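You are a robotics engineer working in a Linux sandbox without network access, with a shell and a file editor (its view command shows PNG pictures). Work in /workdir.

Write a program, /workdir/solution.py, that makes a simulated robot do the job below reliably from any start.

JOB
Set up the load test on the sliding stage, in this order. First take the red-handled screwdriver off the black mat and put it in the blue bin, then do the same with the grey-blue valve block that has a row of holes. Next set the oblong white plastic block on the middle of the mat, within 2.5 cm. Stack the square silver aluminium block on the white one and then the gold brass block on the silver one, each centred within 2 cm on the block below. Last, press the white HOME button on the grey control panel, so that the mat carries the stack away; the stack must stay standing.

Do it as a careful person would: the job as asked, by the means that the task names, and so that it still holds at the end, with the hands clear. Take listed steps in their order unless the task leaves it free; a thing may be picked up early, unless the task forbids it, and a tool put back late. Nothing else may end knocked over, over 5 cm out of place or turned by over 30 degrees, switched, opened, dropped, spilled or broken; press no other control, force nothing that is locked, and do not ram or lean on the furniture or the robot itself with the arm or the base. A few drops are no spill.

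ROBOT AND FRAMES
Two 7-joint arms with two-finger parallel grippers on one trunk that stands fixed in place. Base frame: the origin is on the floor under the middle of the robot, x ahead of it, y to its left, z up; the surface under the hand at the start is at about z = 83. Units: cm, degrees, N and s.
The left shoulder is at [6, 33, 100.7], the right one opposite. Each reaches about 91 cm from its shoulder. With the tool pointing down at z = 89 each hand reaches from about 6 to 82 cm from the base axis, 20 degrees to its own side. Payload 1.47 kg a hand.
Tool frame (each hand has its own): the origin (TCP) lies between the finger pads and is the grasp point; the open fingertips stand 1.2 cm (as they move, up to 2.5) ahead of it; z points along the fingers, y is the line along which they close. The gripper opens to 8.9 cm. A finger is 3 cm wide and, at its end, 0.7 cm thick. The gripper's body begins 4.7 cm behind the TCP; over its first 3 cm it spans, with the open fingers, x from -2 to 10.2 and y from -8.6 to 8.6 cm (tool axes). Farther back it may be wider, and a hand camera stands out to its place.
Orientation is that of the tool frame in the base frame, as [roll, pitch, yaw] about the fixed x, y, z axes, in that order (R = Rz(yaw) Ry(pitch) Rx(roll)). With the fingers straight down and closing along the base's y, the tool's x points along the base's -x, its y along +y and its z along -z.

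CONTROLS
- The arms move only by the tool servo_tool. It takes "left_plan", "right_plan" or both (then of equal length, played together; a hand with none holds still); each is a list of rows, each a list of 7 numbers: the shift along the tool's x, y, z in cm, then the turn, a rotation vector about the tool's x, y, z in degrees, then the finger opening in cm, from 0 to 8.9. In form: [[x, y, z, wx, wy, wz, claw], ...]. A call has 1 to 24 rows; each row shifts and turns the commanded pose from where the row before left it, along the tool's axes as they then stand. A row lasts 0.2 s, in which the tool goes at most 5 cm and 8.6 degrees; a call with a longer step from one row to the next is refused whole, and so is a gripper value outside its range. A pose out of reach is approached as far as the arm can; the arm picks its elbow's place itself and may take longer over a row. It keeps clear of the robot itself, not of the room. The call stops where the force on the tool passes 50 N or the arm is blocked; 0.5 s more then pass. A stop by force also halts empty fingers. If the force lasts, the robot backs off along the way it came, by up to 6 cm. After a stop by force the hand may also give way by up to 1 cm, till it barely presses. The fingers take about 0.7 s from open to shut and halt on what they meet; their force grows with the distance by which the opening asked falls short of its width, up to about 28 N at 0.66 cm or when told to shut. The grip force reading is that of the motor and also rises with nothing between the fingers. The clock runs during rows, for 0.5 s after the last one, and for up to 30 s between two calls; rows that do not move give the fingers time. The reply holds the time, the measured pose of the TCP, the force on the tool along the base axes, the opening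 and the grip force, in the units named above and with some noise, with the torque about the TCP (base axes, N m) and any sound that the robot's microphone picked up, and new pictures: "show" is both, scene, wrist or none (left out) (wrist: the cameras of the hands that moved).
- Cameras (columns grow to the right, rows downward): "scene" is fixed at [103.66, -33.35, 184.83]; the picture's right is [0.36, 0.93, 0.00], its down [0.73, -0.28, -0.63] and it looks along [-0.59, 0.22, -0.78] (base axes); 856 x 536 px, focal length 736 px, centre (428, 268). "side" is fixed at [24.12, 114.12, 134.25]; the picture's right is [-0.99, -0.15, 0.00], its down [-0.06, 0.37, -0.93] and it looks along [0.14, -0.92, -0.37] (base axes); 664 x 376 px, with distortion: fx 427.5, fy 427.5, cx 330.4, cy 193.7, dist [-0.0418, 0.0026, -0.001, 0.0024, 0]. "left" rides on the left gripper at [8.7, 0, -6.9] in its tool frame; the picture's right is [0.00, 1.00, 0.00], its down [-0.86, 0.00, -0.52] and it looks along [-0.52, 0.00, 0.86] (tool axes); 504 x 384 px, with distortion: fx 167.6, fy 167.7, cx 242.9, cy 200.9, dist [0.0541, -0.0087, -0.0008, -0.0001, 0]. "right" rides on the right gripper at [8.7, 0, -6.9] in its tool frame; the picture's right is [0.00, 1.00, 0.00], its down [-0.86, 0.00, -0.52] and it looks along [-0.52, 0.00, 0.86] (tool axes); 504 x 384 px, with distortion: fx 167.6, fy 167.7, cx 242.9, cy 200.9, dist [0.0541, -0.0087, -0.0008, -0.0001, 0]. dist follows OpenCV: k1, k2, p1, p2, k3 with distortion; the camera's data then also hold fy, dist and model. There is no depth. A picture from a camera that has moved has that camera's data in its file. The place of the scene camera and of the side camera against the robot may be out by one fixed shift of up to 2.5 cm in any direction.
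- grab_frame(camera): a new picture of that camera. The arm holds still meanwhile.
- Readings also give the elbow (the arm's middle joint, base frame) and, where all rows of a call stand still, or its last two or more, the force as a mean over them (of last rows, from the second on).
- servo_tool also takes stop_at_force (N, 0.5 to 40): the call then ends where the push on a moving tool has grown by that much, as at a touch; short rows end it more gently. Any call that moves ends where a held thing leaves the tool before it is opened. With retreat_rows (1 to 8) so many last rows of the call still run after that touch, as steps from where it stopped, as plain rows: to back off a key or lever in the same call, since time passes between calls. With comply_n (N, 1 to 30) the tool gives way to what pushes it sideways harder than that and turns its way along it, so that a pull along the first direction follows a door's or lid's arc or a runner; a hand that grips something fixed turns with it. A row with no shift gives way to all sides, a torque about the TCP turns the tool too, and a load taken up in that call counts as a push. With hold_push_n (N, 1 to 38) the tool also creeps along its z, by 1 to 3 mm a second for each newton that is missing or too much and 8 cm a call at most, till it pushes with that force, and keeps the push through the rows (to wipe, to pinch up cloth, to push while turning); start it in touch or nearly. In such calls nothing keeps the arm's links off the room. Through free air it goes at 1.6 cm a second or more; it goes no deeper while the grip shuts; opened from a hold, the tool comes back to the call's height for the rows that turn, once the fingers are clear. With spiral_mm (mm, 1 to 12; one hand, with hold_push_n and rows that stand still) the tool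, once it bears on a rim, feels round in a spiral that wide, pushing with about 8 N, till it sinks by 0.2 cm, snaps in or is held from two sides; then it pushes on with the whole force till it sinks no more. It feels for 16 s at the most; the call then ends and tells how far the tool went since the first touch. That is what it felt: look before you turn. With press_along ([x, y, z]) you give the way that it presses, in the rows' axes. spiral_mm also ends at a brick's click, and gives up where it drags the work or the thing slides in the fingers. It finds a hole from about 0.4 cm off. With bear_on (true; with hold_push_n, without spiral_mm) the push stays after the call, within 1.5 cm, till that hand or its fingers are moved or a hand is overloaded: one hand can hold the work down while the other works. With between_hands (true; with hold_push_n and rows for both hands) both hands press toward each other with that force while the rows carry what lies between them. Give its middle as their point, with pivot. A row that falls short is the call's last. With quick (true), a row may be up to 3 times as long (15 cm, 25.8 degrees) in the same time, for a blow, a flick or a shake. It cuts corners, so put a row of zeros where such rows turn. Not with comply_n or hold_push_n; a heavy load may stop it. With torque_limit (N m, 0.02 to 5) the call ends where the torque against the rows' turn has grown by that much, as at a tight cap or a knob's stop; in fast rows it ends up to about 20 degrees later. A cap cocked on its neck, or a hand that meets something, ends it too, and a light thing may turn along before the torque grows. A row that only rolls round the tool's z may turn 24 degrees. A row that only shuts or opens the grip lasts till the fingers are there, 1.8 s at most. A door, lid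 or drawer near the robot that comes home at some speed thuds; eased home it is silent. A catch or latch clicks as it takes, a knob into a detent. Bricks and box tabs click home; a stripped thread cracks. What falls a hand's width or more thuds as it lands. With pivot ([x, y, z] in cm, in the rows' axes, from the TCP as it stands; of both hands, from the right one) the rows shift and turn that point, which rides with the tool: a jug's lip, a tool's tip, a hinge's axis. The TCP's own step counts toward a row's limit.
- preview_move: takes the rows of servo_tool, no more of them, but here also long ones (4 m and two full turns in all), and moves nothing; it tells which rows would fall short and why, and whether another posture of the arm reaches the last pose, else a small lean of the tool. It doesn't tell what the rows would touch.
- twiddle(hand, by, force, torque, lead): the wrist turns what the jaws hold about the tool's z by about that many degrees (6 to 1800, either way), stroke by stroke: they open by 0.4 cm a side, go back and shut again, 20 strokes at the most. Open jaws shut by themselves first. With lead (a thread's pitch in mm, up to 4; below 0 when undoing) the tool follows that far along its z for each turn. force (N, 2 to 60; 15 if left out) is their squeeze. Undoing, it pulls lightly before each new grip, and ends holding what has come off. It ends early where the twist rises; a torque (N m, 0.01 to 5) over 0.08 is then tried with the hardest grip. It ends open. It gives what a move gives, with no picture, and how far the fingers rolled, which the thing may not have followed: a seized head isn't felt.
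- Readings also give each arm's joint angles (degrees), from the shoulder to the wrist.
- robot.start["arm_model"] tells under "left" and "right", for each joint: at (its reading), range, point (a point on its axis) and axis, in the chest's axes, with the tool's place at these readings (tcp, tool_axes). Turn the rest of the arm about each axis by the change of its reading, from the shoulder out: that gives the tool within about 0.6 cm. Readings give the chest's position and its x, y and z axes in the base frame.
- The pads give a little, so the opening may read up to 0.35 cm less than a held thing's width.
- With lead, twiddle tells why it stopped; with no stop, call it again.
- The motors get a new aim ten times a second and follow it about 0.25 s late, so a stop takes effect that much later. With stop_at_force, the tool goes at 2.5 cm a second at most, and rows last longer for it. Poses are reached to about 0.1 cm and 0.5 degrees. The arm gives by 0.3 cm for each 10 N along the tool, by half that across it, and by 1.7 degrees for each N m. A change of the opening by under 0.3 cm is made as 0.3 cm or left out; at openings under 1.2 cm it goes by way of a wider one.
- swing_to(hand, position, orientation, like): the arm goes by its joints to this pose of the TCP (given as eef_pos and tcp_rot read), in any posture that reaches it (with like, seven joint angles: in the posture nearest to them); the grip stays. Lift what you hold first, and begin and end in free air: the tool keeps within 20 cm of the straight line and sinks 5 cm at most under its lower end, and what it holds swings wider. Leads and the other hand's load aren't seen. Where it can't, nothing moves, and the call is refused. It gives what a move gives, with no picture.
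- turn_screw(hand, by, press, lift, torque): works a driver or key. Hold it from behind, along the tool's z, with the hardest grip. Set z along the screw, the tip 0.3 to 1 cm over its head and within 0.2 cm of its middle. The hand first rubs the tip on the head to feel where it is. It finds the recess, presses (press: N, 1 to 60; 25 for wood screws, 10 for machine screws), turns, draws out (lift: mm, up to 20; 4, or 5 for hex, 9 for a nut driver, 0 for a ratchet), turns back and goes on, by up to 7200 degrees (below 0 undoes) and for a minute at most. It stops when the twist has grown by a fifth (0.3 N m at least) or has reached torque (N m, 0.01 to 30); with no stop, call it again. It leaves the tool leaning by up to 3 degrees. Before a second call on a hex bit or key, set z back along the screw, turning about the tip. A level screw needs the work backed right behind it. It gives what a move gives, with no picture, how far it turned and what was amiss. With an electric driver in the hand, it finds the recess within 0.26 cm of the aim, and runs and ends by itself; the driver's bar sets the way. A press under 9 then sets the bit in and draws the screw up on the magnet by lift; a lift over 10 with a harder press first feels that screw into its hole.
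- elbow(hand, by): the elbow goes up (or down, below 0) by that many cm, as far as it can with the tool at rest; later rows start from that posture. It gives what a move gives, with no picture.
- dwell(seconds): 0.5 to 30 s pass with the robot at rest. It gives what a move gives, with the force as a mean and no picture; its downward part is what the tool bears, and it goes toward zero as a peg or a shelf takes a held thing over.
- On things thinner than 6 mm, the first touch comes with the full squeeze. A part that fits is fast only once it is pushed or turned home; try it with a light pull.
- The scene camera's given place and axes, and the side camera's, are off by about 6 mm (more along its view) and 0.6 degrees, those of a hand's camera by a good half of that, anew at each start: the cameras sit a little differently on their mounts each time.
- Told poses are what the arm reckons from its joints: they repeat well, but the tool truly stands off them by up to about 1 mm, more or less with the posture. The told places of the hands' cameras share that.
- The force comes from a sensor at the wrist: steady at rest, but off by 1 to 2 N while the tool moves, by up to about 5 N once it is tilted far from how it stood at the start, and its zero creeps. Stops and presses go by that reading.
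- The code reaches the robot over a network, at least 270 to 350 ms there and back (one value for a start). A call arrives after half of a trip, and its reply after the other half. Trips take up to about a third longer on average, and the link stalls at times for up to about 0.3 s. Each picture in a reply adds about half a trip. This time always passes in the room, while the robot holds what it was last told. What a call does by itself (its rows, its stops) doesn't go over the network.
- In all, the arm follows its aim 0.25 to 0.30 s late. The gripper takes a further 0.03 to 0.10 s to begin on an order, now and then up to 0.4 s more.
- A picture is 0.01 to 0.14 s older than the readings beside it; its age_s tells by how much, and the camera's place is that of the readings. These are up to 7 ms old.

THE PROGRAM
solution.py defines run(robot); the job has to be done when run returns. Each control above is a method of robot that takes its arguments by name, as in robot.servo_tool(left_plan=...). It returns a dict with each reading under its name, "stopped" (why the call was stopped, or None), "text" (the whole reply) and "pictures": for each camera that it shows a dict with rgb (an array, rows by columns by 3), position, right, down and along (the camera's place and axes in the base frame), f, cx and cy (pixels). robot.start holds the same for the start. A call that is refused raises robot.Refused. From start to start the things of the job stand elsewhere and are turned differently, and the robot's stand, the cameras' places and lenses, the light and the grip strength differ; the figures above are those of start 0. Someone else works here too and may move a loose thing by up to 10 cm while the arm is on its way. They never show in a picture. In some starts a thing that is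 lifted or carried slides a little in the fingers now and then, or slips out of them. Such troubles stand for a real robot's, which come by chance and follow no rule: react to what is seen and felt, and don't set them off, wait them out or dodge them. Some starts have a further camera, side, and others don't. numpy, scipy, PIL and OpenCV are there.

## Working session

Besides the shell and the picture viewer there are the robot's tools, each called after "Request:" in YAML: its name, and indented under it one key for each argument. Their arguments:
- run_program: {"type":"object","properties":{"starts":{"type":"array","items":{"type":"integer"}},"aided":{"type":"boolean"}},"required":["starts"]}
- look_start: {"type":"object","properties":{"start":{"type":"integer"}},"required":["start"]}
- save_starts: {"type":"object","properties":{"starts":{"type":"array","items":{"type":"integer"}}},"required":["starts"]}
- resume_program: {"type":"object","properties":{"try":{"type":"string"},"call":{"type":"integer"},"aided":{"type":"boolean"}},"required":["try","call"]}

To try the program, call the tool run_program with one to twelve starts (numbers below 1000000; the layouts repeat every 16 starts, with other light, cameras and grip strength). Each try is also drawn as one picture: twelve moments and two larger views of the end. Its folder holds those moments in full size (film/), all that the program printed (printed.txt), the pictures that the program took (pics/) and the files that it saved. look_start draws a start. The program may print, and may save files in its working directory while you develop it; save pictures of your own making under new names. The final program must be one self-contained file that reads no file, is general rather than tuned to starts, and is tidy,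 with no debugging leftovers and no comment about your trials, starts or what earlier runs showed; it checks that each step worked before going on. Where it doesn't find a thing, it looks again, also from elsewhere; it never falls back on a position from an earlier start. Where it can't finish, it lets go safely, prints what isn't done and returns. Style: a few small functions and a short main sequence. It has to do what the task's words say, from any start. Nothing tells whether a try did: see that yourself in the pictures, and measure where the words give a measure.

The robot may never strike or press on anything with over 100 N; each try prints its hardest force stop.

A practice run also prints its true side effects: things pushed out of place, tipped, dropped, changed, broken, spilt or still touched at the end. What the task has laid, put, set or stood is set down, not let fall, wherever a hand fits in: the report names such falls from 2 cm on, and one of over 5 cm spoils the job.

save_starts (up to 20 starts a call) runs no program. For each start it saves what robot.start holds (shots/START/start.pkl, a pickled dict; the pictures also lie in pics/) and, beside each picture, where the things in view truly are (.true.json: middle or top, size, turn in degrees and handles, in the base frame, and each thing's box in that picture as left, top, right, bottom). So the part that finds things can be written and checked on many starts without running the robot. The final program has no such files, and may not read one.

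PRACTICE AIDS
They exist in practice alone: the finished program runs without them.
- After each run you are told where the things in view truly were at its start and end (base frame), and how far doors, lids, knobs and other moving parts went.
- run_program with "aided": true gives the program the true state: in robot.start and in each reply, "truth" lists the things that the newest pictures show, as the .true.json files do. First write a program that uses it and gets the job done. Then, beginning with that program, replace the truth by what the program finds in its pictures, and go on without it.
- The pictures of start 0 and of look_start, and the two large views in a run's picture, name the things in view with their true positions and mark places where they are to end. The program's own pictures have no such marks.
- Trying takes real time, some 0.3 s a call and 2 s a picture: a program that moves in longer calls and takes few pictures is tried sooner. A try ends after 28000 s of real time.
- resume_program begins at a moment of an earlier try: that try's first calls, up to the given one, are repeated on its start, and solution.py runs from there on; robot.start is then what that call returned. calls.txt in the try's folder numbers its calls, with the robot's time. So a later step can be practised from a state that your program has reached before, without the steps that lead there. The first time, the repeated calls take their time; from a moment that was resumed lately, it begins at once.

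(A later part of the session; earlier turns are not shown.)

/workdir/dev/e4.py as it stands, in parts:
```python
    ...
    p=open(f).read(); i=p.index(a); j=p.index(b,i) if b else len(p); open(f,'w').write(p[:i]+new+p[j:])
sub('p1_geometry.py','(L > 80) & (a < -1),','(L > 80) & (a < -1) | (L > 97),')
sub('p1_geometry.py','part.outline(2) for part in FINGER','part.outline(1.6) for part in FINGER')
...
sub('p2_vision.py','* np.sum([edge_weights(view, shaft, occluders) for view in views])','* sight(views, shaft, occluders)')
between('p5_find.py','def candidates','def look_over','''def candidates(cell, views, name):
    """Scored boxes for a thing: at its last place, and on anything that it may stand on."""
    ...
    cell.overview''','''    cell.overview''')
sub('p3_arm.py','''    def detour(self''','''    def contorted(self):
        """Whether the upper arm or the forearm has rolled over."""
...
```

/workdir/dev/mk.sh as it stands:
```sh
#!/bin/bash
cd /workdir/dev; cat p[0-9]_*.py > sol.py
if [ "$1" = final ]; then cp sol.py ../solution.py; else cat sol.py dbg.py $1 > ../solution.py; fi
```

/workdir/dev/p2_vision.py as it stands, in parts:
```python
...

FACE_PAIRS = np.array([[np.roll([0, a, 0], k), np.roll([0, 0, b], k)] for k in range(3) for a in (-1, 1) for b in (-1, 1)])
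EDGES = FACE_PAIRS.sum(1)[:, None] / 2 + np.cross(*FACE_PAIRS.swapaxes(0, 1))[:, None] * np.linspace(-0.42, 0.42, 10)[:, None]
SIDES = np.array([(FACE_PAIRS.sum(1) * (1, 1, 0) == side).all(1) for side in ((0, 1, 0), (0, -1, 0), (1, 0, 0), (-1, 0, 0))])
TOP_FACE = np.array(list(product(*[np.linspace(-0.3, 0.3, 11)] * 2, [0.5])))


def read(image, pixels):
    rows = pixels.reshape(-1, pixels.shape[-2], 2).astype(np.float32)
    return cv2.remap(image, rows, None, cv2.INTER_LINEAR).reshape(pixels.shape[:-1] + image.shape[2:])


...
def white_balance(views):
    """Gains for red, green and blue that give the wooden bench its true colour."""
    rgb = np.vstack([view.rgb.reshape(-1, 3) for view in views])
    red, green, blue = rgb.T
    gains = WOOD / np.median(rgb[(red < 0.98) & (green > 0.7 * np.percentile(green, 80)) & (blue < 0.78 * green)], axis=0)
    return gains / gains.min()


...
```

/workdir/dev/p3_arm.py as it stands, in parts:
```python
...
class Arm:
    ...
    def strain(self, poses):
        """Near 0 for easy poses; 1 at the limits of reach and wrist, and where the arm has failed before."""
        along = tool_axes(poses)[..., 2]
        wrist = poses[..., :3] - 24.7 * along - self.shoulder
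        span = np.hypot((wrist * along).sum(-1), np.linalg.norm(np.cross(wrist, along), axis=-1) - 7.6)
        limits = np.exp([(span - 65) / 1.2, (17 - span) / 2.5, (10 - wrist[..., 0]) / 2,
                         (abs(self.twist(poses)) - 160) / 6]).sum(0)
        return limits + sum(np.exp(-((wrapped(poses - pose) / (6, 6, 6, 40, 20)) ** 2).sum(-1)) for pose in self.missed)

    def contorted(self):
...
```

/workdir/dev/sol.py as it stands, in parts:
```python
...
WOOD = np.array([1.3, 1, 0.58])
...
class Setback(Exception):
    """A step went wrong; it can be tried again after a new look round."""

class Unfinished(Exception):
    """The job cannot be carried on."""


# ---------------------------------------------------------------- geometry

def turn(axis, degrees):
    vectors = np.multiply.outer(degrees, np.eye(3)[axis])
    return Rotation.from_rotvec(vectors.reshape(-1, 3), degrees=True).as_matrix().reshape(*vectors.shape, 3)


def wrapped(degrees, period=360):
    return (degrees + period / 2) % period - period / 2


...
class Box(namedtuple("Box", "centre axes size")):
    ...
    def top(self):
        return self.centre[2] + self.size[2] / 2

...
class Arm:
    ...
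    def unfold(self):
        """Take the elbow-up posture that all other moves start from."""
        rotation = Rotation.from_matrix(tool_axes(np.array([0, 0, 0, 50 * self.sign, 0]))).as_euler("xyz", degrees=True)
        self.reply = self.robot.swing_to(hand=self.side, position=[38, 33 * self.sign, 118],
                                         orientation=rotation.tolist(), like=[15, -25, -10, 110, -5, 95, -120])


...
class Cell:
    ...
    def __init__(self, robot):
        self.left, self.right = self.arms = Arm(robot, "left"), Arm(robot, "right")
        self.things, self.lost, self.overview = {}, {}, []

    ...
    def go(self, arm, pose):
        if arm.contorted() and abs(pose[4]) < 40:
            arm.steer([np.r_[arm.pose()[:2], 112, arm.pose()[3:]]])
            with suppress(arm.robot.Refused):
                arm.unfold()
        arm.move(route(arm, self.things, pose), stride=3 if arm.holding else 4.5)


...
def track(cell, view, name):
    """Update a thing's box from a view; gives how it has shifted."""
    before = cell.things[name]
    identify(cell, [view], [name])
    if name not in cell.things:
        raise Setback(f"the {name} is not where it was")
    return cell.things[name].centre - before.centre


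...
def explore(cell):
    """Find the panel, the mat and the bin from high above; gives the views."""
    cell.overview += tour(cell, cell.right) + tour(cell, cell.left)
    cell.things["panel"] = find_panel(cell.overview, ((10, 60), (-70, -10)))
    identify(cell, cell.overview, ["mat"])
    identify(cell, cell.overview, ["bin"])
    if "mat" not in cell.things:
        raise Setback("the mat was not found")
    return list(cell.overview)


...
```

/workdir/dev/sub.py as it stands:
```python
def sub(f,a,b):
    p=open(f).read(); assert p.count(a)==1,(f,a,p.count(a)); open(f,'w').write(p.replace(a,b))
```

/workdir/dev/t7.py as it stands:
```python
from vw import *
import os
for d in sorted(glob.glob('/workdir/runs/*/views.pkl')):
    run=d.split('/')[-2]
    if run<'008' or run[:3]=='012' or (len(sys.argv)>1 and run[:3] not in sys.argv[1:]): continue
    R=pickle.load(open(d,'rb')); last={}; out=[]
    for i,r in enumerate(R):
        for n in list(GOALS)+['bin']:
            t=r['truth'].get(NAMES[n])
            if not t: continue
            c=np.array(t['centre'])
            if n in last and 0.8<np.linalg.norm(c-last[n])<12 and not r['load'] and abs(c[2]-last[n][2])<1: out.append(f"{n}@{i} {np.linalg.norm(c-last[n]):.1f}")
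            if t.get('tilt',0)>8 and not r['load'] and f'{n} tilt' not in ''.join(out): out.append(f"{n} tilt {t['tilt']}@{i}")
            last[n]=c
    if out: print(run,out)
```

```bash
cd /workdir/runs; for r in 017_start409 017_start425 017_start405; do echo == $r; grep -v "  view\|  see" $r/log.txt | cut -c1-200 | head -70; done
```

```text
== 017_start409
[17] camera_shift [ 0.34 -0.31 -0.23] (0s)
[17] white_balance [1.   1.02 1.04] (0s)
[41] camera_shift [-0.03  0.33 -0.06] (0s)
[41] white_balance [1.12 1.05 1.  ] (0s)
[41] find_panel [ 32.   -31.75  90.  ] 0 (2s)
[82] survey  (59s)
[117] plan_grip left screwdriver 0.39 [ 0.04 -1.49  1.78] [94.1  -0.79] back [-0.43  5.94  3.7 ] open 5.9 (2s)
[117] plan_grip left screwdriver 0.40 [ 0.03 -1.2   1.83] [96.54 -0.07] back [-0.85  7.43  5.39] open 6.5 (2s)
[135] take screwdriver gap 2.52 F 28.0 (3s)
[135] plan_set_down screwdriver 1.53 rest [ 48.05  36.38  87.63 233.48  -0.3 ] low [-1.45 -1.96  5.82  0.   30.05] (22s)
[164] check_grip [0. 0. 0.] held [-1.19  0.    1.91] err [0.31 0.37 2.54] 0 (0s)
[177]   stop: 14 (left hand): the force on the tool changed by as much as  [ 48.09  36.41  86.45 233.6   -0.3 ] F [0.4 0.4 0. ] gap 2.48
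[192] plan_grip left valve 0.06 [-0.    0.02  1.74] [-89.45   1.87] back [-0.01  1.37  5.84] open 5.7 (2s)
[192] plan_grip left valve 0.06 [-0.   -0.02  1.75] [-90.57   0.38] back [0.01 1.41 5.83] open 5.8 (2s)
[210] take valve gap 2.81 F 27.7 (3s)
[210] plan_set_down valve 0.63 rest [ 49.12  42.75  87.22 205.84   0.4 ] low [0.  0.  1.3 0.  0. ] (15s)
[229] check_grip [-0.33 -0.16 -0.55] held [-0.29  0.    2.36] err [-0.27 -0.16 -0.51] 0 (0s)
[236]   stop: 7 (left hand): the force on the tool changed by as much as w [ 49.42  42.89  88.09 205.7    0.5 ] F [-0.2  0.1 -1.4] gap 2.81
[250] plan_grip left white 0.10 [0.01 0.03 1.13] [64.74 -2.62] back [0.63 1.34 8.67] open 7.0 (5s)
[250] plan_grip left white 0.09 [ 0.15 -0.07  0.77] [154.83   1.46] back [ 1.8  -0.85  6.67] open 8.7 (5s)
[272] take white gap 6.08 F 27.2 (6s)
[272] plan_set_down white 1.45 rest [ 69.93  31.02  94.23 179.41   1.5 ] low [0.  0.  1.3 0.  0. ] (0s)
[282] check_grip [-0.31 -0.   -0.3 ] held [-0.49  0.01  1.03] err [-0.14  0.06 -0.29] -1 (0s)
[287]   stop: 10 (left hand): the force on the tool changed by as much as  [ 70.31  30.98  94.25 179.8    1.3 ] F [0.2 0.1 0.4] gap 6.04
[300] plan_grip left silver 0.09 [-0.   -0.    1.08] [86.71 -7.94] back [-0.05 -0.93  6.43] open 7.6 (6s)
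[300] plan_grip left silver 0.08 [ 0.21 -0.01  1.05] [176.4   -5.61] back [ 0.26 -0.02  6.  ] open 8.0 (5s)
[315] plan_grip left silver 0.10 [0.   0.03 1.09] [261.75  -9.41] back [-0.25 -1.74  6.05] open 8.1 (5s)
[333] take silver gap 5.0 F 28.2 (11s)
[333] plan_set_down silver 1.37 rest [ 69.94  30.83  98.68 180.03  -9.3 ] low [0.  0.  1.3 0.  0. ] (0s)
[340] check_grip [-0.01 -0.   -0.35] held [-0.33 -0.    1.5 ] err [-0.15 -0.03 -0.36] -0 (0s)
[346]   stop: 10 (left hand): the force on the tool changed by as much as  [ 69.96  30.88  98.68 179.93  -9.4 ] F [ 0.   0.2 -2.3] gap 5.0
[358] plan_grip left brass 0.21 [-0.11 -0.34  1.39] [71.46 12.43] back [-0.89 -2.64  7.21] open 7.1 (5s)
[358] plan_grip left brass 0.21 [-0.11 -0.35  1.4 ] [71.89 12.7 ] back [-0.59 -1.82  5.69] open 6.9 (5s)
[381] take brass gap 4.0 F 27.5 (5s)
[381] plan_set_down brass 1.56 rest [ 69.78  30.87 102.64  27.64  12.8 ] low [0.  0.  1.3 0.  0. ] (0s)
[388] check_grip [ 0.54  0.29 -0.42] held [-0.48  0.    1.96] err [ 0.33  0.2  -0.4 ] -0 (0s)
[388] plan_set_down brass 1.28 rest [ 69.07  30.36 103.08  27.71  11.87] low [0.  0.  1.3 0.  0. ] (0s)
[392] check_grip [ 0.13  0.07 -0.09] held [-0.6   0.    2.08] err [ 0.45  0.3  -0.52] -0 (0s)
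[398]   stop: 11 (left hand): the force on the tool changed by as much as  [ 69.05  30.25 102.68  27.82  12.  ] F [-0.5  0.3 -2.5] gap 4.0
[416] find_panel [ 32.   -31.75  90.  ] 0 (0s)
[424]   stop: 11 (right hand): the force on the tool changed by as much as [ 31.97 -31.74  92.08 -89.7   -0.  ] F [ 0.  -0.4  2.9] gap 0.0
[457] end 166.216109739
== 017_start425
[18] camera_shift [-0.16  0.18  0.18] (0s)
[18] white_balance [1.   1.01 1.04] (0s)
[43] camera_shift [ 0.06 -0.11  0.43] (0s)
[43] white_balance [1.   1.06 1.07] (0s)
[43] find_panel [ 32. -32.  90.] 0 (2s)
[82] survey  (63s)
[116] plan_grip left screwdriver 0.40 [ 0.02 -1.27  1.8 ] [94.29 -0.51] back [-0.4   5.35  2.69] open 6.1 (2s)
[116] plan_grip left screwdriver 0.43 [-0.01 -0.78  1.74] [94.44 -0.36] back [-1.   12.83  2.52] open 6.1 (2s)
[138] take screwdriver gap 2.48 F 28.1 (2s)
[138] plan_set_down screwdriver 2.61 rest [ 47.61  35.59  87.35 244.28  -0.3 ] low [0.  0.  0.1 0.  0. ] (22s)
[166] check_grip [0. 0. 0.] held [-0.67  0.    1.65] err [-0.34 -0.87 -0.1 ] 0 (0s)
[173]   stop: 6 (left hand): the force on the tool changed by as much as w [ 47.63  35.6   86.72 244.1   -0.3 ] F [ 0.2 -0.5 -0.5] gap 2.48
[186] plan_grip left valve 0.05 [-0.    0.08  1.77] [-89.63  -0.29] back [-0.01  0.92  5.93] open 5.3 (2s)
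[186] plan_grip left valve 0.05 [-0.   -0.04  1.81] [-90.45   0.43] back [0.   0.02 6.08] open 5.9 (2s)
[202] take valve gap 2.8 F 27.9 (3s)
[202] plan_set_down valve 0.78 rest [ 49.52  44.15  87.9  174.68   0.4 ] low [0.   0.   0.65 0.   0.  ] (15s)
[222] check_grip [-0.71  0.07 -0.75] held [-0.66  0.    2.59] err [-0.56 -0.01 -0.74] -0 (0s)
[229]   stop: 7 (left hand): the force on the tool changed by as much as w [ 50.25  44.11  88.29 174.9    0.4 ] F [ 0.1  0.  -0.9] gap 2.8
[243] plan_grip left white 0.09 [-0.01 -0.02  1.16] [68.85 -3.45] back [-0.12 -0.31  6.12] open 6.9 (5s)
[243] plan_grip left white 0.09 [ 0.15 -0.07  0.77] [156.3    1.46] back [ 1.82 -0.8   6.67] open 8.7 (5s)
[265] take white gap 5.98 F 28.2 (5s)
[265] plan_set_down white 1.43 rest [ 69.88  31.17  94.41 180.28   1.5 ] low [0.  0.  1.3 0.  0. ] (0s)
[274] check_grip [-0.09 -0.   -0.08] held [-0.25  0.    1.  ] err [-0.06  0.03 -0.09] 0 (0s)
[280]   stop: 10 (left hand): the force on the tool changed by as much as  [ 70.02  31.12  94.37 180.2    1.6 ] F [ 0.7 -0.4  0.1] gap 5.98
[293] plan_grip left silver 0.09 [-0.07  0.    1.04] [176.15  -5.64] back [ 1.14 -0.08  8.17] open 7.7 (5s)
[293] plan_grip left silver 0.08 [-0.17  0.01  1.  ] [175.57  -5.25] back [-0.57  0.04  6.05] open 8.0 (5s)
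[314] take silver gap 5.0 F 28.3 (5s)
[314] plan_set_down silver 1.40 rest [ 69.62  31.46  98.5  180.32  -5.3 ] low [0.  0.  1.3 0.  0. ] (0s)
[322] check_grip [-0.15  0.01 -0.18] held [-0.08 -0.01  1.17] err [-0.11  0.02 -0.17] 0 (0s)
[327]   stop: 10 (left hand): the force on the tool changed by as much as  [ 69.86  31.31  98.44 180.31  -5.2 ] F [ 0.  -0.1 -1.7] gap 5.0
[342] plan_grip left brass 0.23 [-0.13 -0.42  1.42] [252.64 -15.92] back [-1.1  -3.52  5.79] open 6.8 (5s)
[342] plan_grip left brass 0.22 [-0.17 -0.46  1.4 ] [70.24 14.04] back [-1.68 -4.69  4.97] open 7.1 (5s)
[366] take brass gap 3.99 F 27.8 (6s)
[366] plan_set_down brass 1.58 rest [ 69.65  31.16 102.58  73.24  14.3 ] low [0.  0.  1.3 0.  0. ] (0s)
[373] check_grip [ 0.11  0.35 -0.24] held [-0.47 -0.    1.73] err [ 0.02  0.27 -0.18] 0 (0s)
[379]   stop: 10 (left hand): the force on the tool changed by as much as  [ 69.74  30.43 102.59  73.25  14.3 ] F [-0.5 -0.6 -2.8] gap 3.99
[398] find_panel [ 32. -32.  90.] 0 (0s)
[405]   stop: 12 (right hand): the force on the tool changed by as much as [ 32.06 -31.99  92.09 -89.7   -0.1 ] F [-0.2 -0.1  2.7] gap 0.0
[447] end 164.645492137
== 017_start405
[18] camera_shift [0.34 0.26 0.16] (0s)
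[18] white_balance [1.01 1.02 1.  ] (0s)
[42] camera_shift [-0.13  0.    0.59] (0s)
[42] white_balance [1.01 1.01 1.  ] (0s)
[42] find_panel [ 27.   -41.75  90.  ] 0 (2s)
[86] survey  (61s)
[122] plan_grip left screwdriver 0.34 [-0.03 -0.69  1.79] [92.76  0.06] back [-0.08  1.63  8.46] open 6.1 (2s)
[122] plan_grip left screwdriver 0.36 [-0.02 -1.    1.78] [93.12 -0.14] back [-0.49  8.95  7.43] open 6.0 (2s)
[142] take screwdriver gap 2.52 F 27.9 (3s)
[142] plan_set_down screwdriver 1.75 rest [ 48.37  42.15  87.2  114.26  -0.1 ] low [-2.88  6.38  7.1   0.   34.93] (22s)
[169] check_grip [0. 0. 0.] held [-1.11  0.    1.84] err [ 0.45 -0.81  2.83] -0 (0s)
[187]   stop: 7 (left hand): the force on the tool changed by as much as w [ 48.47  42.17  86.41 114.2   -0.2 ] F [ 0.  -0.3  0.4] gap 2.48
[203] plan_grip left valve 0.06 [-0.   -0.06  1.66] [-90.45  -1.29] back [0.01 1.11 5.96] open 5.9 (2s)
[203] plan_grip left valve 0.06 [-0.   -0.04  1.81] [-91.35   0.43] back [0.   0.02 6.08] open 5.9 (2s)
[220] take valve gap 2.81 F 28.0 (3s)
[220] plan_set_down valve 1.06 rest [ 47.16  39.63  87.7  293.06   0.3 ] low [ -0.95   2.23   2.23   0.   -32.92] (17s)
[239]   stop: 7 (left hand): the held thing left the tool; the commanded p [ 54.88  25.25 100.16 277.58 -11.3 ] F [-0.6  0.4  0.1] gap 0.0
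[268] survey  (29s)
[292] plan_grip left valve 0.06 [-0.    0.11  1.8 ] [92.49 -0.49] back [ 0.03 -0.62  7.73] open 5.8 (2s)
[292] plan_grip left valve 0.05 [ 0.   -0.05  1.76] [93.1  -0.41] back [ 0.04 -0.79  6.34] open 5.9 (2s)
[335] survey  (18s)
[348] plan_grip left valve 0.06 [-0.    0.03  1.76] [91.16 -0.88] back [ 0.   -0.23  8.54] open 5.3 (2s)
[348] plan_grip left valve 0.05 [-0.    0.01  1.76] [90.92  2.89] back [ 0.02 -1.08  5.9 ] open 5.9 (2s)
[363]   stop: 5 (left hand): the held thing left the tool; the commanded p [ 55.22  30.52 101.22  91.2    2.8 ] F [-0.1  0.1  0.2] gap 0.0
[390] survey  (20s)
[404] plan_grip left valve 0.05 [ 0.03 -0.22  1.76] [-83.22  -1.01] back [-0.1   0.81  5.94] open 5.8 (2s)
[404] plan_grip left valve 0.05 [-0.01  0.04  1.79] [-81.1   -2.12] back [-0.19  1.22  6.02] open 6.0 (2s)
[420] take valve gap 2.81 F 27.6 (3s)
[420] plan_set_down valve 0.84 rest [ 50.23  43.82  87.51 294.27  -2.1 ] low [0.   0.   1.01 0.   0.  ] (17s)
[440] check_grip [ 0.18 -0.39 -0.45] held [-0.47  0.    2.24] err [ 0.   -0.16 -0.43] 0 (0s)
[448]   stop: 9 (left hand): the force on the tool changed by as much as w [ 50.05  44.01  87.27 294.2   -2.1 ] F [-0.4  0.2 -1.5] gap 2.81
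[462] plan_grip left white 0.07 [-0.06  0.05  1.13] [142.29  -0.95] back [ 0.65 -0.5   6.78] open 7.0 (4s)
[462] plan_grip left white 0.08 [ 0.12 -0.09  1.13] [142.46   0.39] back [-1.53  1.17  5.97] open 6.7 (4s)
[482]   stop: 5 (left hand): the held thing left the tool; the commanded p [ 29.07  -3.25  91.97 142.5    0.5 ] F [ 0.1  0.  -0.4] gap 0.0
[503] survey  (18s)
[517] plan_grip left white 0.07 [ 0.02 -0.02  1.12] [142.62  -1.39] back [ 1.74 -1.33  6.62] open 7.1 (5s)
[517] plan_grip left white 0.07 [-0.02 -0.02  0.82] [230.61  -3.12] back [-0.19 -0.23  6.01] open 8.7 (5s)
[540] take white gap 6.07 F 28.0 (6s)
[540] plan_set_down white 1.36 rest [ 64.97  21.37  94.22 179.8   -2.9 ] low [0.  0.  1.3 0.  0. ] (0s)
[548] check_grip [-0.25  0.   -0.25] held [-0.29 -0.    0.95] err [ 0.02 -0.03 -0.16] -2 (0s)
[554]   stop: 10 (left hand): the force on the tool changed by as much as  [ 65.24  21.35  94.29 179.99  -3.  ] F [ 0.1 -0.2  0.2] gap 6.07
[565] plan_grip left silver 0.08 [-0.03 -0.24  1.02] [82.81  3.75] back [-0.06 -0.49  5.98] open 8.0 (4s)
[565] plan_grip left silver 0.08 [ 0.25 -0.03  0.96] [172.44   3.38] back [-0.99  0.13  6.58] open 8.0 (5s)
[585] take silver gap 5.0 F 28.4 (5s)
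[585] plan_set_down silver 1.32 rest [65.   21.26 98.53 90.    3.6 ] low [0.  0.  1.3 0.  0. ] (0s)
[588]   stop: 7 (left hand): the held thing left the tool; the commanded p [ 46.9   15.32  98.01 136.7    3.3 ] F [-0.5  0.2 -0.2] gap 0.0
[610] survey  (23s)
[630] plan_grip left silver 0.10 [ 0.15 -0.08  1.11] [150.61  -5.87] back [ 1.   -0.56  5.97] open 8.0 (6s)
[630] plan_grip left silver 0.12 [ 0.2  -0.12  1.01] [148.73  -6.13] back [ 1.42 -0.86 10.39] open 8.0 (5s)
[657] take silver gap 5.0 F 27.8 (6s)
[657] plan_set_down silver 1.26 rest [64.66 20.53 98.59 89.17 -6.2 ] low [0.  0.  1.3 0.  0. ] (0s)
[662] check_grip [ 0.01  0.29 -0.3 ] held [-0.71 -0.    1.32] err [ 0.04  0.13 -0.23] -1 (0s)
[667]   stop: 8 (left hand): the force on the tool changed by as much as w [65.   20.69 98.62 89.09 -6.3 ] F [ 0.  0. -2.] gap 5.0
[679] plan_grip left brass 0.22 [-0.43  0.    1.4 ] [-0.09 13.04] back [-3.81  0.01  8.85] open 6.9 (4s)
[679] plan_grip left brass 0.22 [-0.03 -0.5   1.42] [86.07 16.43] back [-0.25 -3.64  4.94] open 7.2 (4s)
[700] take brass gap 4.0 F 27.8 (5s)
[700] plan_set_down brass 1.31 rest [ 64.91  20.53 102.71  89.08  16.4 ] low [0.  0.  1.3 0.  0. ] (0s)
[706] check_grip [ 0.01  0.36 -0.21] held [-0.26  0.    1.81] err [-0.01  0.17 -0.16] -0 (0s)
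[712]   stop: 10 (left hand): the force on the tool changed by as much as  [ 64.9   20.23 102.7   89.2   16.4 ] F [-0.2  0.2 -2. ] gap 4.0
[730] find_panel [ 27. -42.  90.] 0 (0s)
[738]   stop: 12 (right hand): the force on the tool changed by as much as [ 27.02 -42.01  92.04 -89.9   -0.2 ] F [-1.5  0.5  3.6] gap 0.0
[771] end 326.787523527
```

View /workdir/runs/017_start425/film.png

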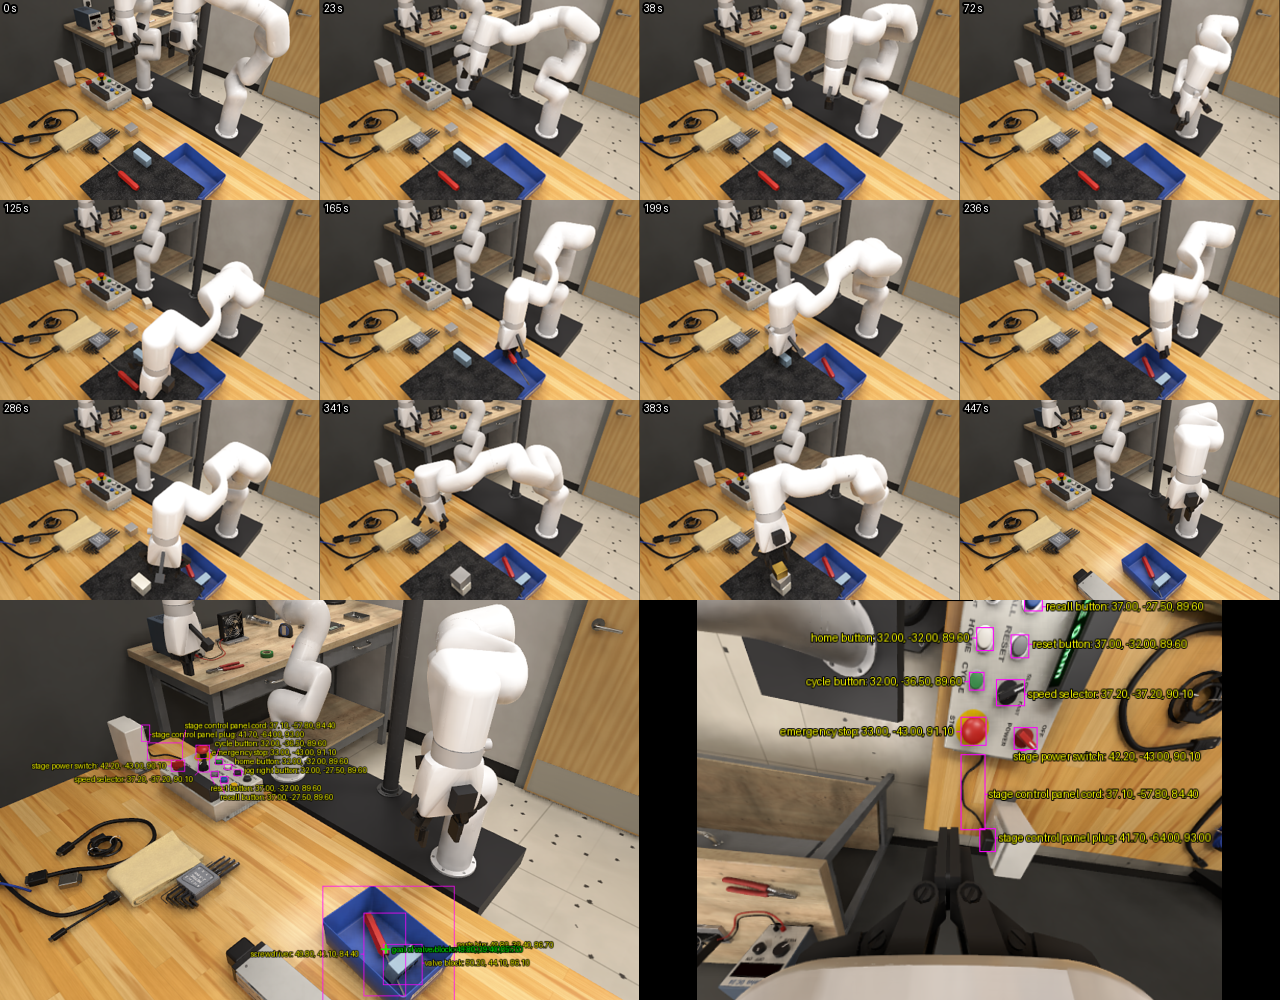

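```bash
cd /workdir/runs; sed -n '/^\[239\]/,/^\[404\]/p' 017_start405/log.txt | cut -c1-190; cd ../dev; python t7.py 017; grep -n "" ../runs/017_start405/calls.txt | sed -n '62,76p' | cut -c1-220
```

```text
[239]   stop: 7 (left hand): the held thing left the tool; the commanded p [ 54.88  25.25 100.16 277.58 -11.3 ] F [-0.6  0.4  0.1] gap 0.0
[248]   view 17 left [ 55.  27. 107. 216.  14.] [-2. 14.  5. 82.  7. 95. 39.] el 128.0
[260]   view 18 left [37. 32. 99. 38. 10.] [  13.  -38.   -5.  148.  -11.   64. -128.] el 127.0
[268]   view 19 left [ 32.  -4. 103.   0.   6.] [  38.   -8.   18.  116.   -3.   68. -123.] el 130.0
[268]   see mat n=3 0.82 [0.31 0.39 0.  ] -1 | 0.43 [-7.11 -0.13  0.  ] 0
[268]   see bin n=3 1.16 [0.61 0.43 0.05] -0 | 0.58 [-3.44  0.34  0.05] -0
[268]   see screwdriver n=3 1.07 [0.51 0.52 0.  ] -1 | 0.74 [-6.11 -2.75 -0.4 ] 156
[268]   see white n=3 1.04 [-0.17  0.24  0.  ] -1 | 0.23 [-2.89  6.91  0.  ] 38
[268]   see silver n=3 0.88 [0.04 0.21 0.  ] -1 | 0.11 [-9.43 11.17  0.  ] 3
[268]   see brass n=3 1.09 [-0.13  0.09  0.05] -1 | 0.37 [3.61 0.35 0.05] 7
[268]   see valve n=3 0.95 [0.01 0.12 0.  ] -1 | 0.19 [ 2.81  0.09 -0.6 ] 0 [7.6 4.  2.8]
[268] survey  (29s)
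[292]   view 20 left [ 56.  19. 104.  31.   7.] [  18.    3.   -0.  102.   -5.   70. -129.] el 130.0
[292]   see valve n=1 1.15 [-0.14  0.02  0.  ] -1 | 0.14 [-2.42 -2.31  0.  ] 87
[292] plan_grip left valve 0.06 [-0.    0.11  1.8 ] [92.49 -0.49] back [ 0.03 -0.62  7.73] open 5.8 (2s)
[292] plan_grip left valve 0.05 [ 0.   -0.05  1.76] [93.1  -0.41] back [ 0.04 -0.79  6.34] open 5.9 (2s)
[301]   view 21 left [ 55.  22. 102.  93.  -0.] [ 16.   6.  -4. 102.   1.  72. -74.] el 129.0
[301]   see valve n=1 1.19 [-0.02 -0.05  0.  ] -1 | 0.04 [-2.44  1.86  0.  ] -89
[319]   view 22 left [ 58.  21. 106. 128.   7.] [ 19.  16.  -5.  80.  -3.  89. -38.] el 127.0
[327]   view 23 left [40. 21. 99. 32. 18.] [  29.  -29.   -0.  143.  -18.   58. -111.] el 129.0
[335]   view 24 left [ 38. -11. 111.  25.  12.] [ 44.  14.  18.  77. -17.  89. -92.] el 128.0
[335]   see mat n=3 0.75 [0.2  0.31 0.  ] -1 | 0.42 [ 0.08 -6.75  0.  ] -0
[335]   see bin n=3 1.31 [ 0.6  -0.03  0.05] -1 | 0.69 [-3.   -0.2   0.05] -2
[335]   see screwdriver n=3 1.15 [-0.5   1.63  0.  ] -1 | 0.63 [-1.86  6.43 -0.4 ] -16
[335]   see valve n=3 0.84 [ 0.14 -0.07  0.  ] -2 | 0.29 [ 1.23 -2.92  0.  ] 88
[335]   see white n=3 1.17 [-0.15  0.19  0.  ] -0 | 0.16 [ 9.74 -0.48  0.  ] 30
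[335]   see silver n=3 1.16 [-0.16  0.16  0.  ] 0 | 0.09 [-9.44  6.27  0.  ] 8
[335]   see brass n=3 1.12 [-0.35  0.18  0.05] -1 | 0.20 [ 3.47 -0.09  0.05] -2
[335] survey  (18s)
[348]   view 25 left [ 54.  30. 103.  47.   3.] [  11.   -2.   -6.  109.   -2.   71. -127.] el 130.0
[348]   see valve n=1 0.96 [-0.18 -0.13  0.  ] -2 | 0.14 [-2.43 -2.39  0.  ] 86
[348] plan_grip left valve 0.06 [-0.    0.03  1.76] [91.16 -0.88] back [ 0.   -0.23  8.54] open 5.3 (2s)
[348] plan_grip left valve 0.05 [-0.    0.01  1.76] [90.92  2.89] back [ 0.02 -1.08  5.9 ] open 5.9 (2s)
[355]   view 26 left [ 55.  31. 101.  91.   3.] [ 10.   4.  -6. 105.  -3.  72. -84.] el 130.0
[355]   see valve n=1 1.11 [-0.02 -0.11  0.  ] -1 | 0.43 [-2.82 12.   -8.5 ] 89
[363]   stop: 5 (left hand): the held thing left the tool; the commanded p [ 55.22  30.52 101.22  91.2    2.8 ] F [-0.1  0.1  0.2] gap 0.0
[371]   view 27 left [ 51.  31. 105.  46.  -0.] [   9.   -6.   -7.  110.   -1.   76. -132.] el 130.0
[382]   view 28 left [ 52.  44. 103. 211.  15.] [ -3.  12. -14.  91.   7.  93.  13.] el 128.0
[390]   view 29 left [ 35.  26.  98. 293.   5.] [  1. -39.   8. 149.  11.  67. 117.] el 127.0
[390]   see mat n=3 1.14 [-0.13 -0.36  0.  ] -1 | 0.58 [-0.14 -3.32  0.  ] -1
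[390]   see bin n=3 1.16 [-0.01  0.05  0.05] -1 | 0.84 [-2.66  0.08  0.05] -2
[390]   see screwdriver n=3 1.01 [-0.68  0.26 -0.4 ] 0 | 0.00 [11.02 -8.16  8.1 ] 72
[390]   see white n=3 1.01 [-0.22  0.63  0.  ] -1 | 0.22 [1.91 3.98 0.  ] 6
[390]   see silver n=3 1.10 [-0.07  0.46  0.  ] 1 | 0.07 [-13.47   2.84   0.  ] 6
[390]   see valve n=3 1.13 [-0.05  0.02  0.  ] -2 | 0.25 [1.87 5.07 1.8 ] -3 [4.  2.8 7.6]
[390] survey  (20s)
[404]   view 30 left [ 45.  30. 103. 283.   1.] [ -2. -17.   6. 123.   3.  73. 105.] el 130.0
017_start405 ['valve@17 9.5', 'valve@22 9.1', 'valve@27 2.0', 'screwdriver@33 1.7', 'white@36 1.1', 'silver@45 7.1', 'white@59 7.5', 'silver@59 7.5', 'brass@59 7.4']
017_start407 ['silver@26 5.8', 'white@40 6.7', 'silver@40 6.7', 'brass@40 6.7']
017_start408 ['white@34 7.0', 'silver@34 7.0', 'brass@34 7.0']
017_start409 ['silver@24 8.4', 'white@36 6.4', 'silver@36 6.3', 'brass@36 6.4']
017_start412 ['white@34 5.9', 'silver@34 5.9', 'brass@34 5.9']
017_start425 ['valve tilt 11@18', 'white@34 5.0', 'silver@34 5.0', 'brass@34 5.0']
62:62 291.5 s servo_tool
63:63 299.8 s servo_tool
64:64 300.8 s servo_tool
65:65 305.1 s servo_tool
66:66 307.2 s servo_tool
67:67 309.0 s servo_tool
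68:68 310.9 s servo_tool
69:69 312.3 s servo_tool
70:70 317.8 s servo_tool
71:71 318.8 s servo_tool
72:72 326.3 s servo_tool
73:73 327.4 s servo_tool
74:74 333.5 s servo_tool
75:75 334.6 s servo_tool
76:76 346.9 s servo_tool
```

```bash
cd /workdir/dev; cp -r /workdir/dev/p[0-9]_*.py /tmp/ 2>/dev/null; mkdir -p bak017; cp p[0-9]_*.py bak017/; python - <<'E'
from sub import sub
sub('p1_geometry.py','''class Unfinished(Exception):
    """The job cannot be carried on."""
''','''class Unfinished(Exception):
    """The job cannot be carried on."""


class Things(dict):
    """The boxes of the things that have been found, by name."""

    def __missing__(self, name):
        raise Setback(f"the {name} was not seen")
''')
sub('p5_find.py','self.things, self.lost, self.overview = {}, {}, []','self.things, self.lost, self.overview = Things(), {}, []')
sub('p5_find.py','''    if name not in cell.things:
        raise Setback(f"the {name} is not where it was")
''','')
sub('p5_find.py','''    if "mat" not in cell.things:
        raise Setback("the mat was not found")
''','')
sub('p5_find.py','''            with suppress(arm.robot.Refused):
                arm.unfold()
''','''            arm.unfold()
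''')
sub('p3_arm.py','''        self.reply = self.robot.swing_to(hand=self.side, position=[38, 33 * self.sign, 118],
                                         orientation=rotation.tolist(), like=[15, -25, -10, 110, -5, 95, -120])
''','''        with suppress(self.robot.Refused):
            self.reply = self.robot.swing_to(hand=self.side, position=[38, 33 * self.sign, 118],
                                             orientation=rotation.tolist(), like=[15, -25, -10, 110, -5, 95, -120])
''')
E
./mk.sh; awk 'length>120{print FILENAME": "FNR": "length}' p[0-9]_*.py; grep -n -i "trial" p[0-9]_*.py; grep -n -B3 "^# -----" sol.py | cat -A | cut -c1-60; python -m pyflakes sol.py 2>&1 | head
```

```text
p2_vision.py: 3: 123
p2_vision.py: 4: 126
p2_vision.py: 5: 125
p2_vision.py: 98: 122
p3_arm.py: 57: 122
p4_plan.py: 55: 127
p4_plan.py: 79: 128
p4_plan.py: 92: 126
p4_plan.py: 121: 121
p4_plan.py: 140: 125
p5_find.py: 12: 123
p5_find.py: 37: 122
p5_find.py: 41: 123
p6_job.py: 32: 122
p6_job.py: 119: 122
p2_vision.py:79:        trials = best + grid * 0.35 ** level
p2_vision.py:80:        best = trials[np.argmax(score(trials))]
p4_plan.py:4:    """The least cost within the bounds and the values that give it, by ever narrower random trials."""
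p4_plan.py:6:    trials = RANDOM.uniform(low, high, (count, len(low)))
p4_plan.py:8:        costs = cost(*trials.T)
p4_plan.py:9:        best = trials[np.argsort(costs)[:8]]
p4_plan.py:11:        trials = np.r_[best, (near + RANDOM.normal(0, spread, near.shape) * (high - low)).clip(low, high)]
p4_plan.py:16:    """For each trial's points: 3 or more for each box that they touch, fading as they clear it by more than room."""
p4_plan.py:104:        least, values, face = min(found, key=lambda trial: trial[0])
p4_plan.py:142:                         for heading in range(0, 360, 90) for freedom in freedoms), key=lambda trial: trial[0])
p6_job.py:33:                          (0.6, 0.6, 8), 9) for sag in (0, 1, 2)), key=lambda trial: trial[0])
64-        raise Setback(f"the {name} was not seen")$
65-$
66-$
67:# -------------------------------------------------------
--$
232-    return np.concatenate([finger, finger * (1, -1, 1), 
233-$
234-$
235:# ------------------------------------------------------
--$
471-    return Box.upright(place, (2, 2, 0), yaw)$
472-$
473-$
474:# ------------------------------------------------------
--$
571-                                             orientation
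572-$
573-$
574:# ------------------------------------------------------
--$
716-    return least, moves(*values)[0]$
717-$
718-$
719:# ------------------------------------------------------
--$
838-    raise Unfinished(f"the {' and the '.join(cell.missin
839-$
840-$
841:# ------------------------------------------------------
python3.13: No module named pyflakes
```

```bash
cd /workdir/dev; python - <<'E'
from sub import sub
f='p2_vision.py'
sub(f,'''FACE_PAIRS = np.array([[np.roll([0, a, 0], k), np.roll([0, 0, b], k)] for k in range(3) for a in (-1, 1) for b in (-1, 1)])
EDGES = FACE_PAIRS.sum(1)[:, None] / 2 + np.cross(*FACE_PAIRS.swapaxes(0, 1))[:, None] * np.linspace(-0.42, 0.42, 10)[:, None]
SIDES = np.array([(FACE_PAIRS.sum(1) * (1, 1, 0) == side).all(1) for side in ((0, 1, 0), (0, -1, 0), (1, 0, 0), (-1, 0, 0))])
''','''# A unit box: for each edge its two faces and points along it, the edges of each side, and points on its top.
FACE_PAIRS = np.array([[np.roll([0, a, 0], k), np.roll([0, 0, b], k)] for k, a, b in product(range(3), *[(-1, 1)] * 2)])
EDGES = np.array([(a + b) / 2 + np.outer(np.linspace(-0.42, 0.42, 10), np.cross(a, b)) for a, b in FACE_PAIRS])
SIDES = np.array([(FACE_PAIRS.sum(1)[:, :2] == side).all(1) for side in ((0, 1), (0, -1), (1, 0), (-1, 0))])
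''')
sub(f,'''        trials = best + grid * 0.35 ** level
        best = trials[np.argmax(score(trials))]''','''        guesses = best + grid * 0.35 ** level
        best = guesses[np.argmax(score(guesses))]''')
sub(f,'''    gains = WOOD / np.median(rgb[(red < 0.98) & (green > 0.7 * np.percentile(green, 80)) & (blue < 0.78 * green)], axis=0)
''','''    wooden = (red < 0.98) & (green > 0.7 * np.percentile(green, 80)) & (blue < 0.78 * green)
    gains = WOOD / np.median(rgb[wooden], axis=0)
''')
sub(f,'''def read(image, pixels):''','''def first(entry):
    return entry[0]


def read(image, pixels):''') if False else None
f='p3_arm.py'
sub(f,'''        return limits + sum(np.exp(-((wrapped(poses - pose) / (6, 6, 6, 40, 20)) ** 2).sum(-1)) for pose in self.missed)
''','''        return limits + sum(np.exp(-((wrapped(poses - miss) / (6, 6, 6, 40, 20)) ** 2).sum(-1)) for miss in self.missed)
''') if False else None
E
for f in p[0-9]_*.py; do awk -v f=$f 'length>120{print f":"FNR": "$0}' $f; done; grep -n "key=lambda" p[0-9]_*.py
```

```text
p3_arm.py:57:         return np.linalg.norm(change / (200, 200, 200, 900, 900), axis=-1) + (change[..., 3] / 90) ** 2 * (lean / 55) ** 6
p4_plan.py:55:         hidden = np.any([box.hides(eyes, spots) for box in occluders] + [box.hides(camera, local, 1) for box in in_the_way], 0)
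p4_plan.py:79:         back = length[:, None] * (np.sin(np.radians(slant))[:, None] * ahead(heading) + np.outer(np.cos(np.radians(slant)), UP))
p4_plan.py:92:         return (risk(gripping, others) + risk(hand[:, 1:], others) + risk(gripping, floors, 0.12) + 0.3 * risk(hand, floors) +
p4_plan.py:121:     higher = [over_mat(things, box.foot, 120) if box is things["mat"] else box for box in boxes if box.top > level + 0.5]
p4_plan.py:140:     freedoms = [[]] if roomy else [[(0, 1.2)], [(0, 1.2), (20, 35), (-7, 0), (1, 3)], [(0, 1.2), (-35, -20), (0, 7), (1, 3)]]
p5_find.py:12:     """The robot's arms, the boxes of the things that stand about, the last boxes of the others, and views of the bench."""
p5_find.py:37:         if sight(views, last, others) * (0.55 - found[0][0]) < 0.1 or GOALS.get(name) == "bin" and in_place(things, name):
p5_find.py:41:     floors = [things[below] for below in ("mat", "white", "silver") if below in things and below != name and name in GOALS]
p6_job.py:32:     score, box = max((fit([view], before._replace(centre=before.centre - (0, 0, sag)), [], abs(arm.held.axes[1]).argmax(),
p6_job.py:119:     elif (cost := plan_grip(left, things, name, goal)[0]) > 1.2 and plan_grip(right, things, name, relay)[0] < cost - 0.6:
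p4_plan.py:104:        least, values, face = min(found, key=lambda trial: trial[0])
p4_plan.py:142:                         for heading in range(0, 360, 90) for freedom in freedoms), key=lambda trial: trial[0])
p5_find.py:57:    for score, name, box in sorted(found, key=lambda sighting: -sighting[0]):
p6_job.py:33:                          (0.6, 0.6, 8), 9) for sag in (0, 1, 2)), key=lambda trial: trial[0])
p6_job.py:149:        things["mat"] = max(sightings([arm.look()], "mat", start.size, start.foot, area, []), key=lambda s: s[0])[1]
p6_job.py:160:        score, _ = max(sightings(views, "brass", top.size, top.foot, around(top, 8), []), key=lambda s: s[0])
```

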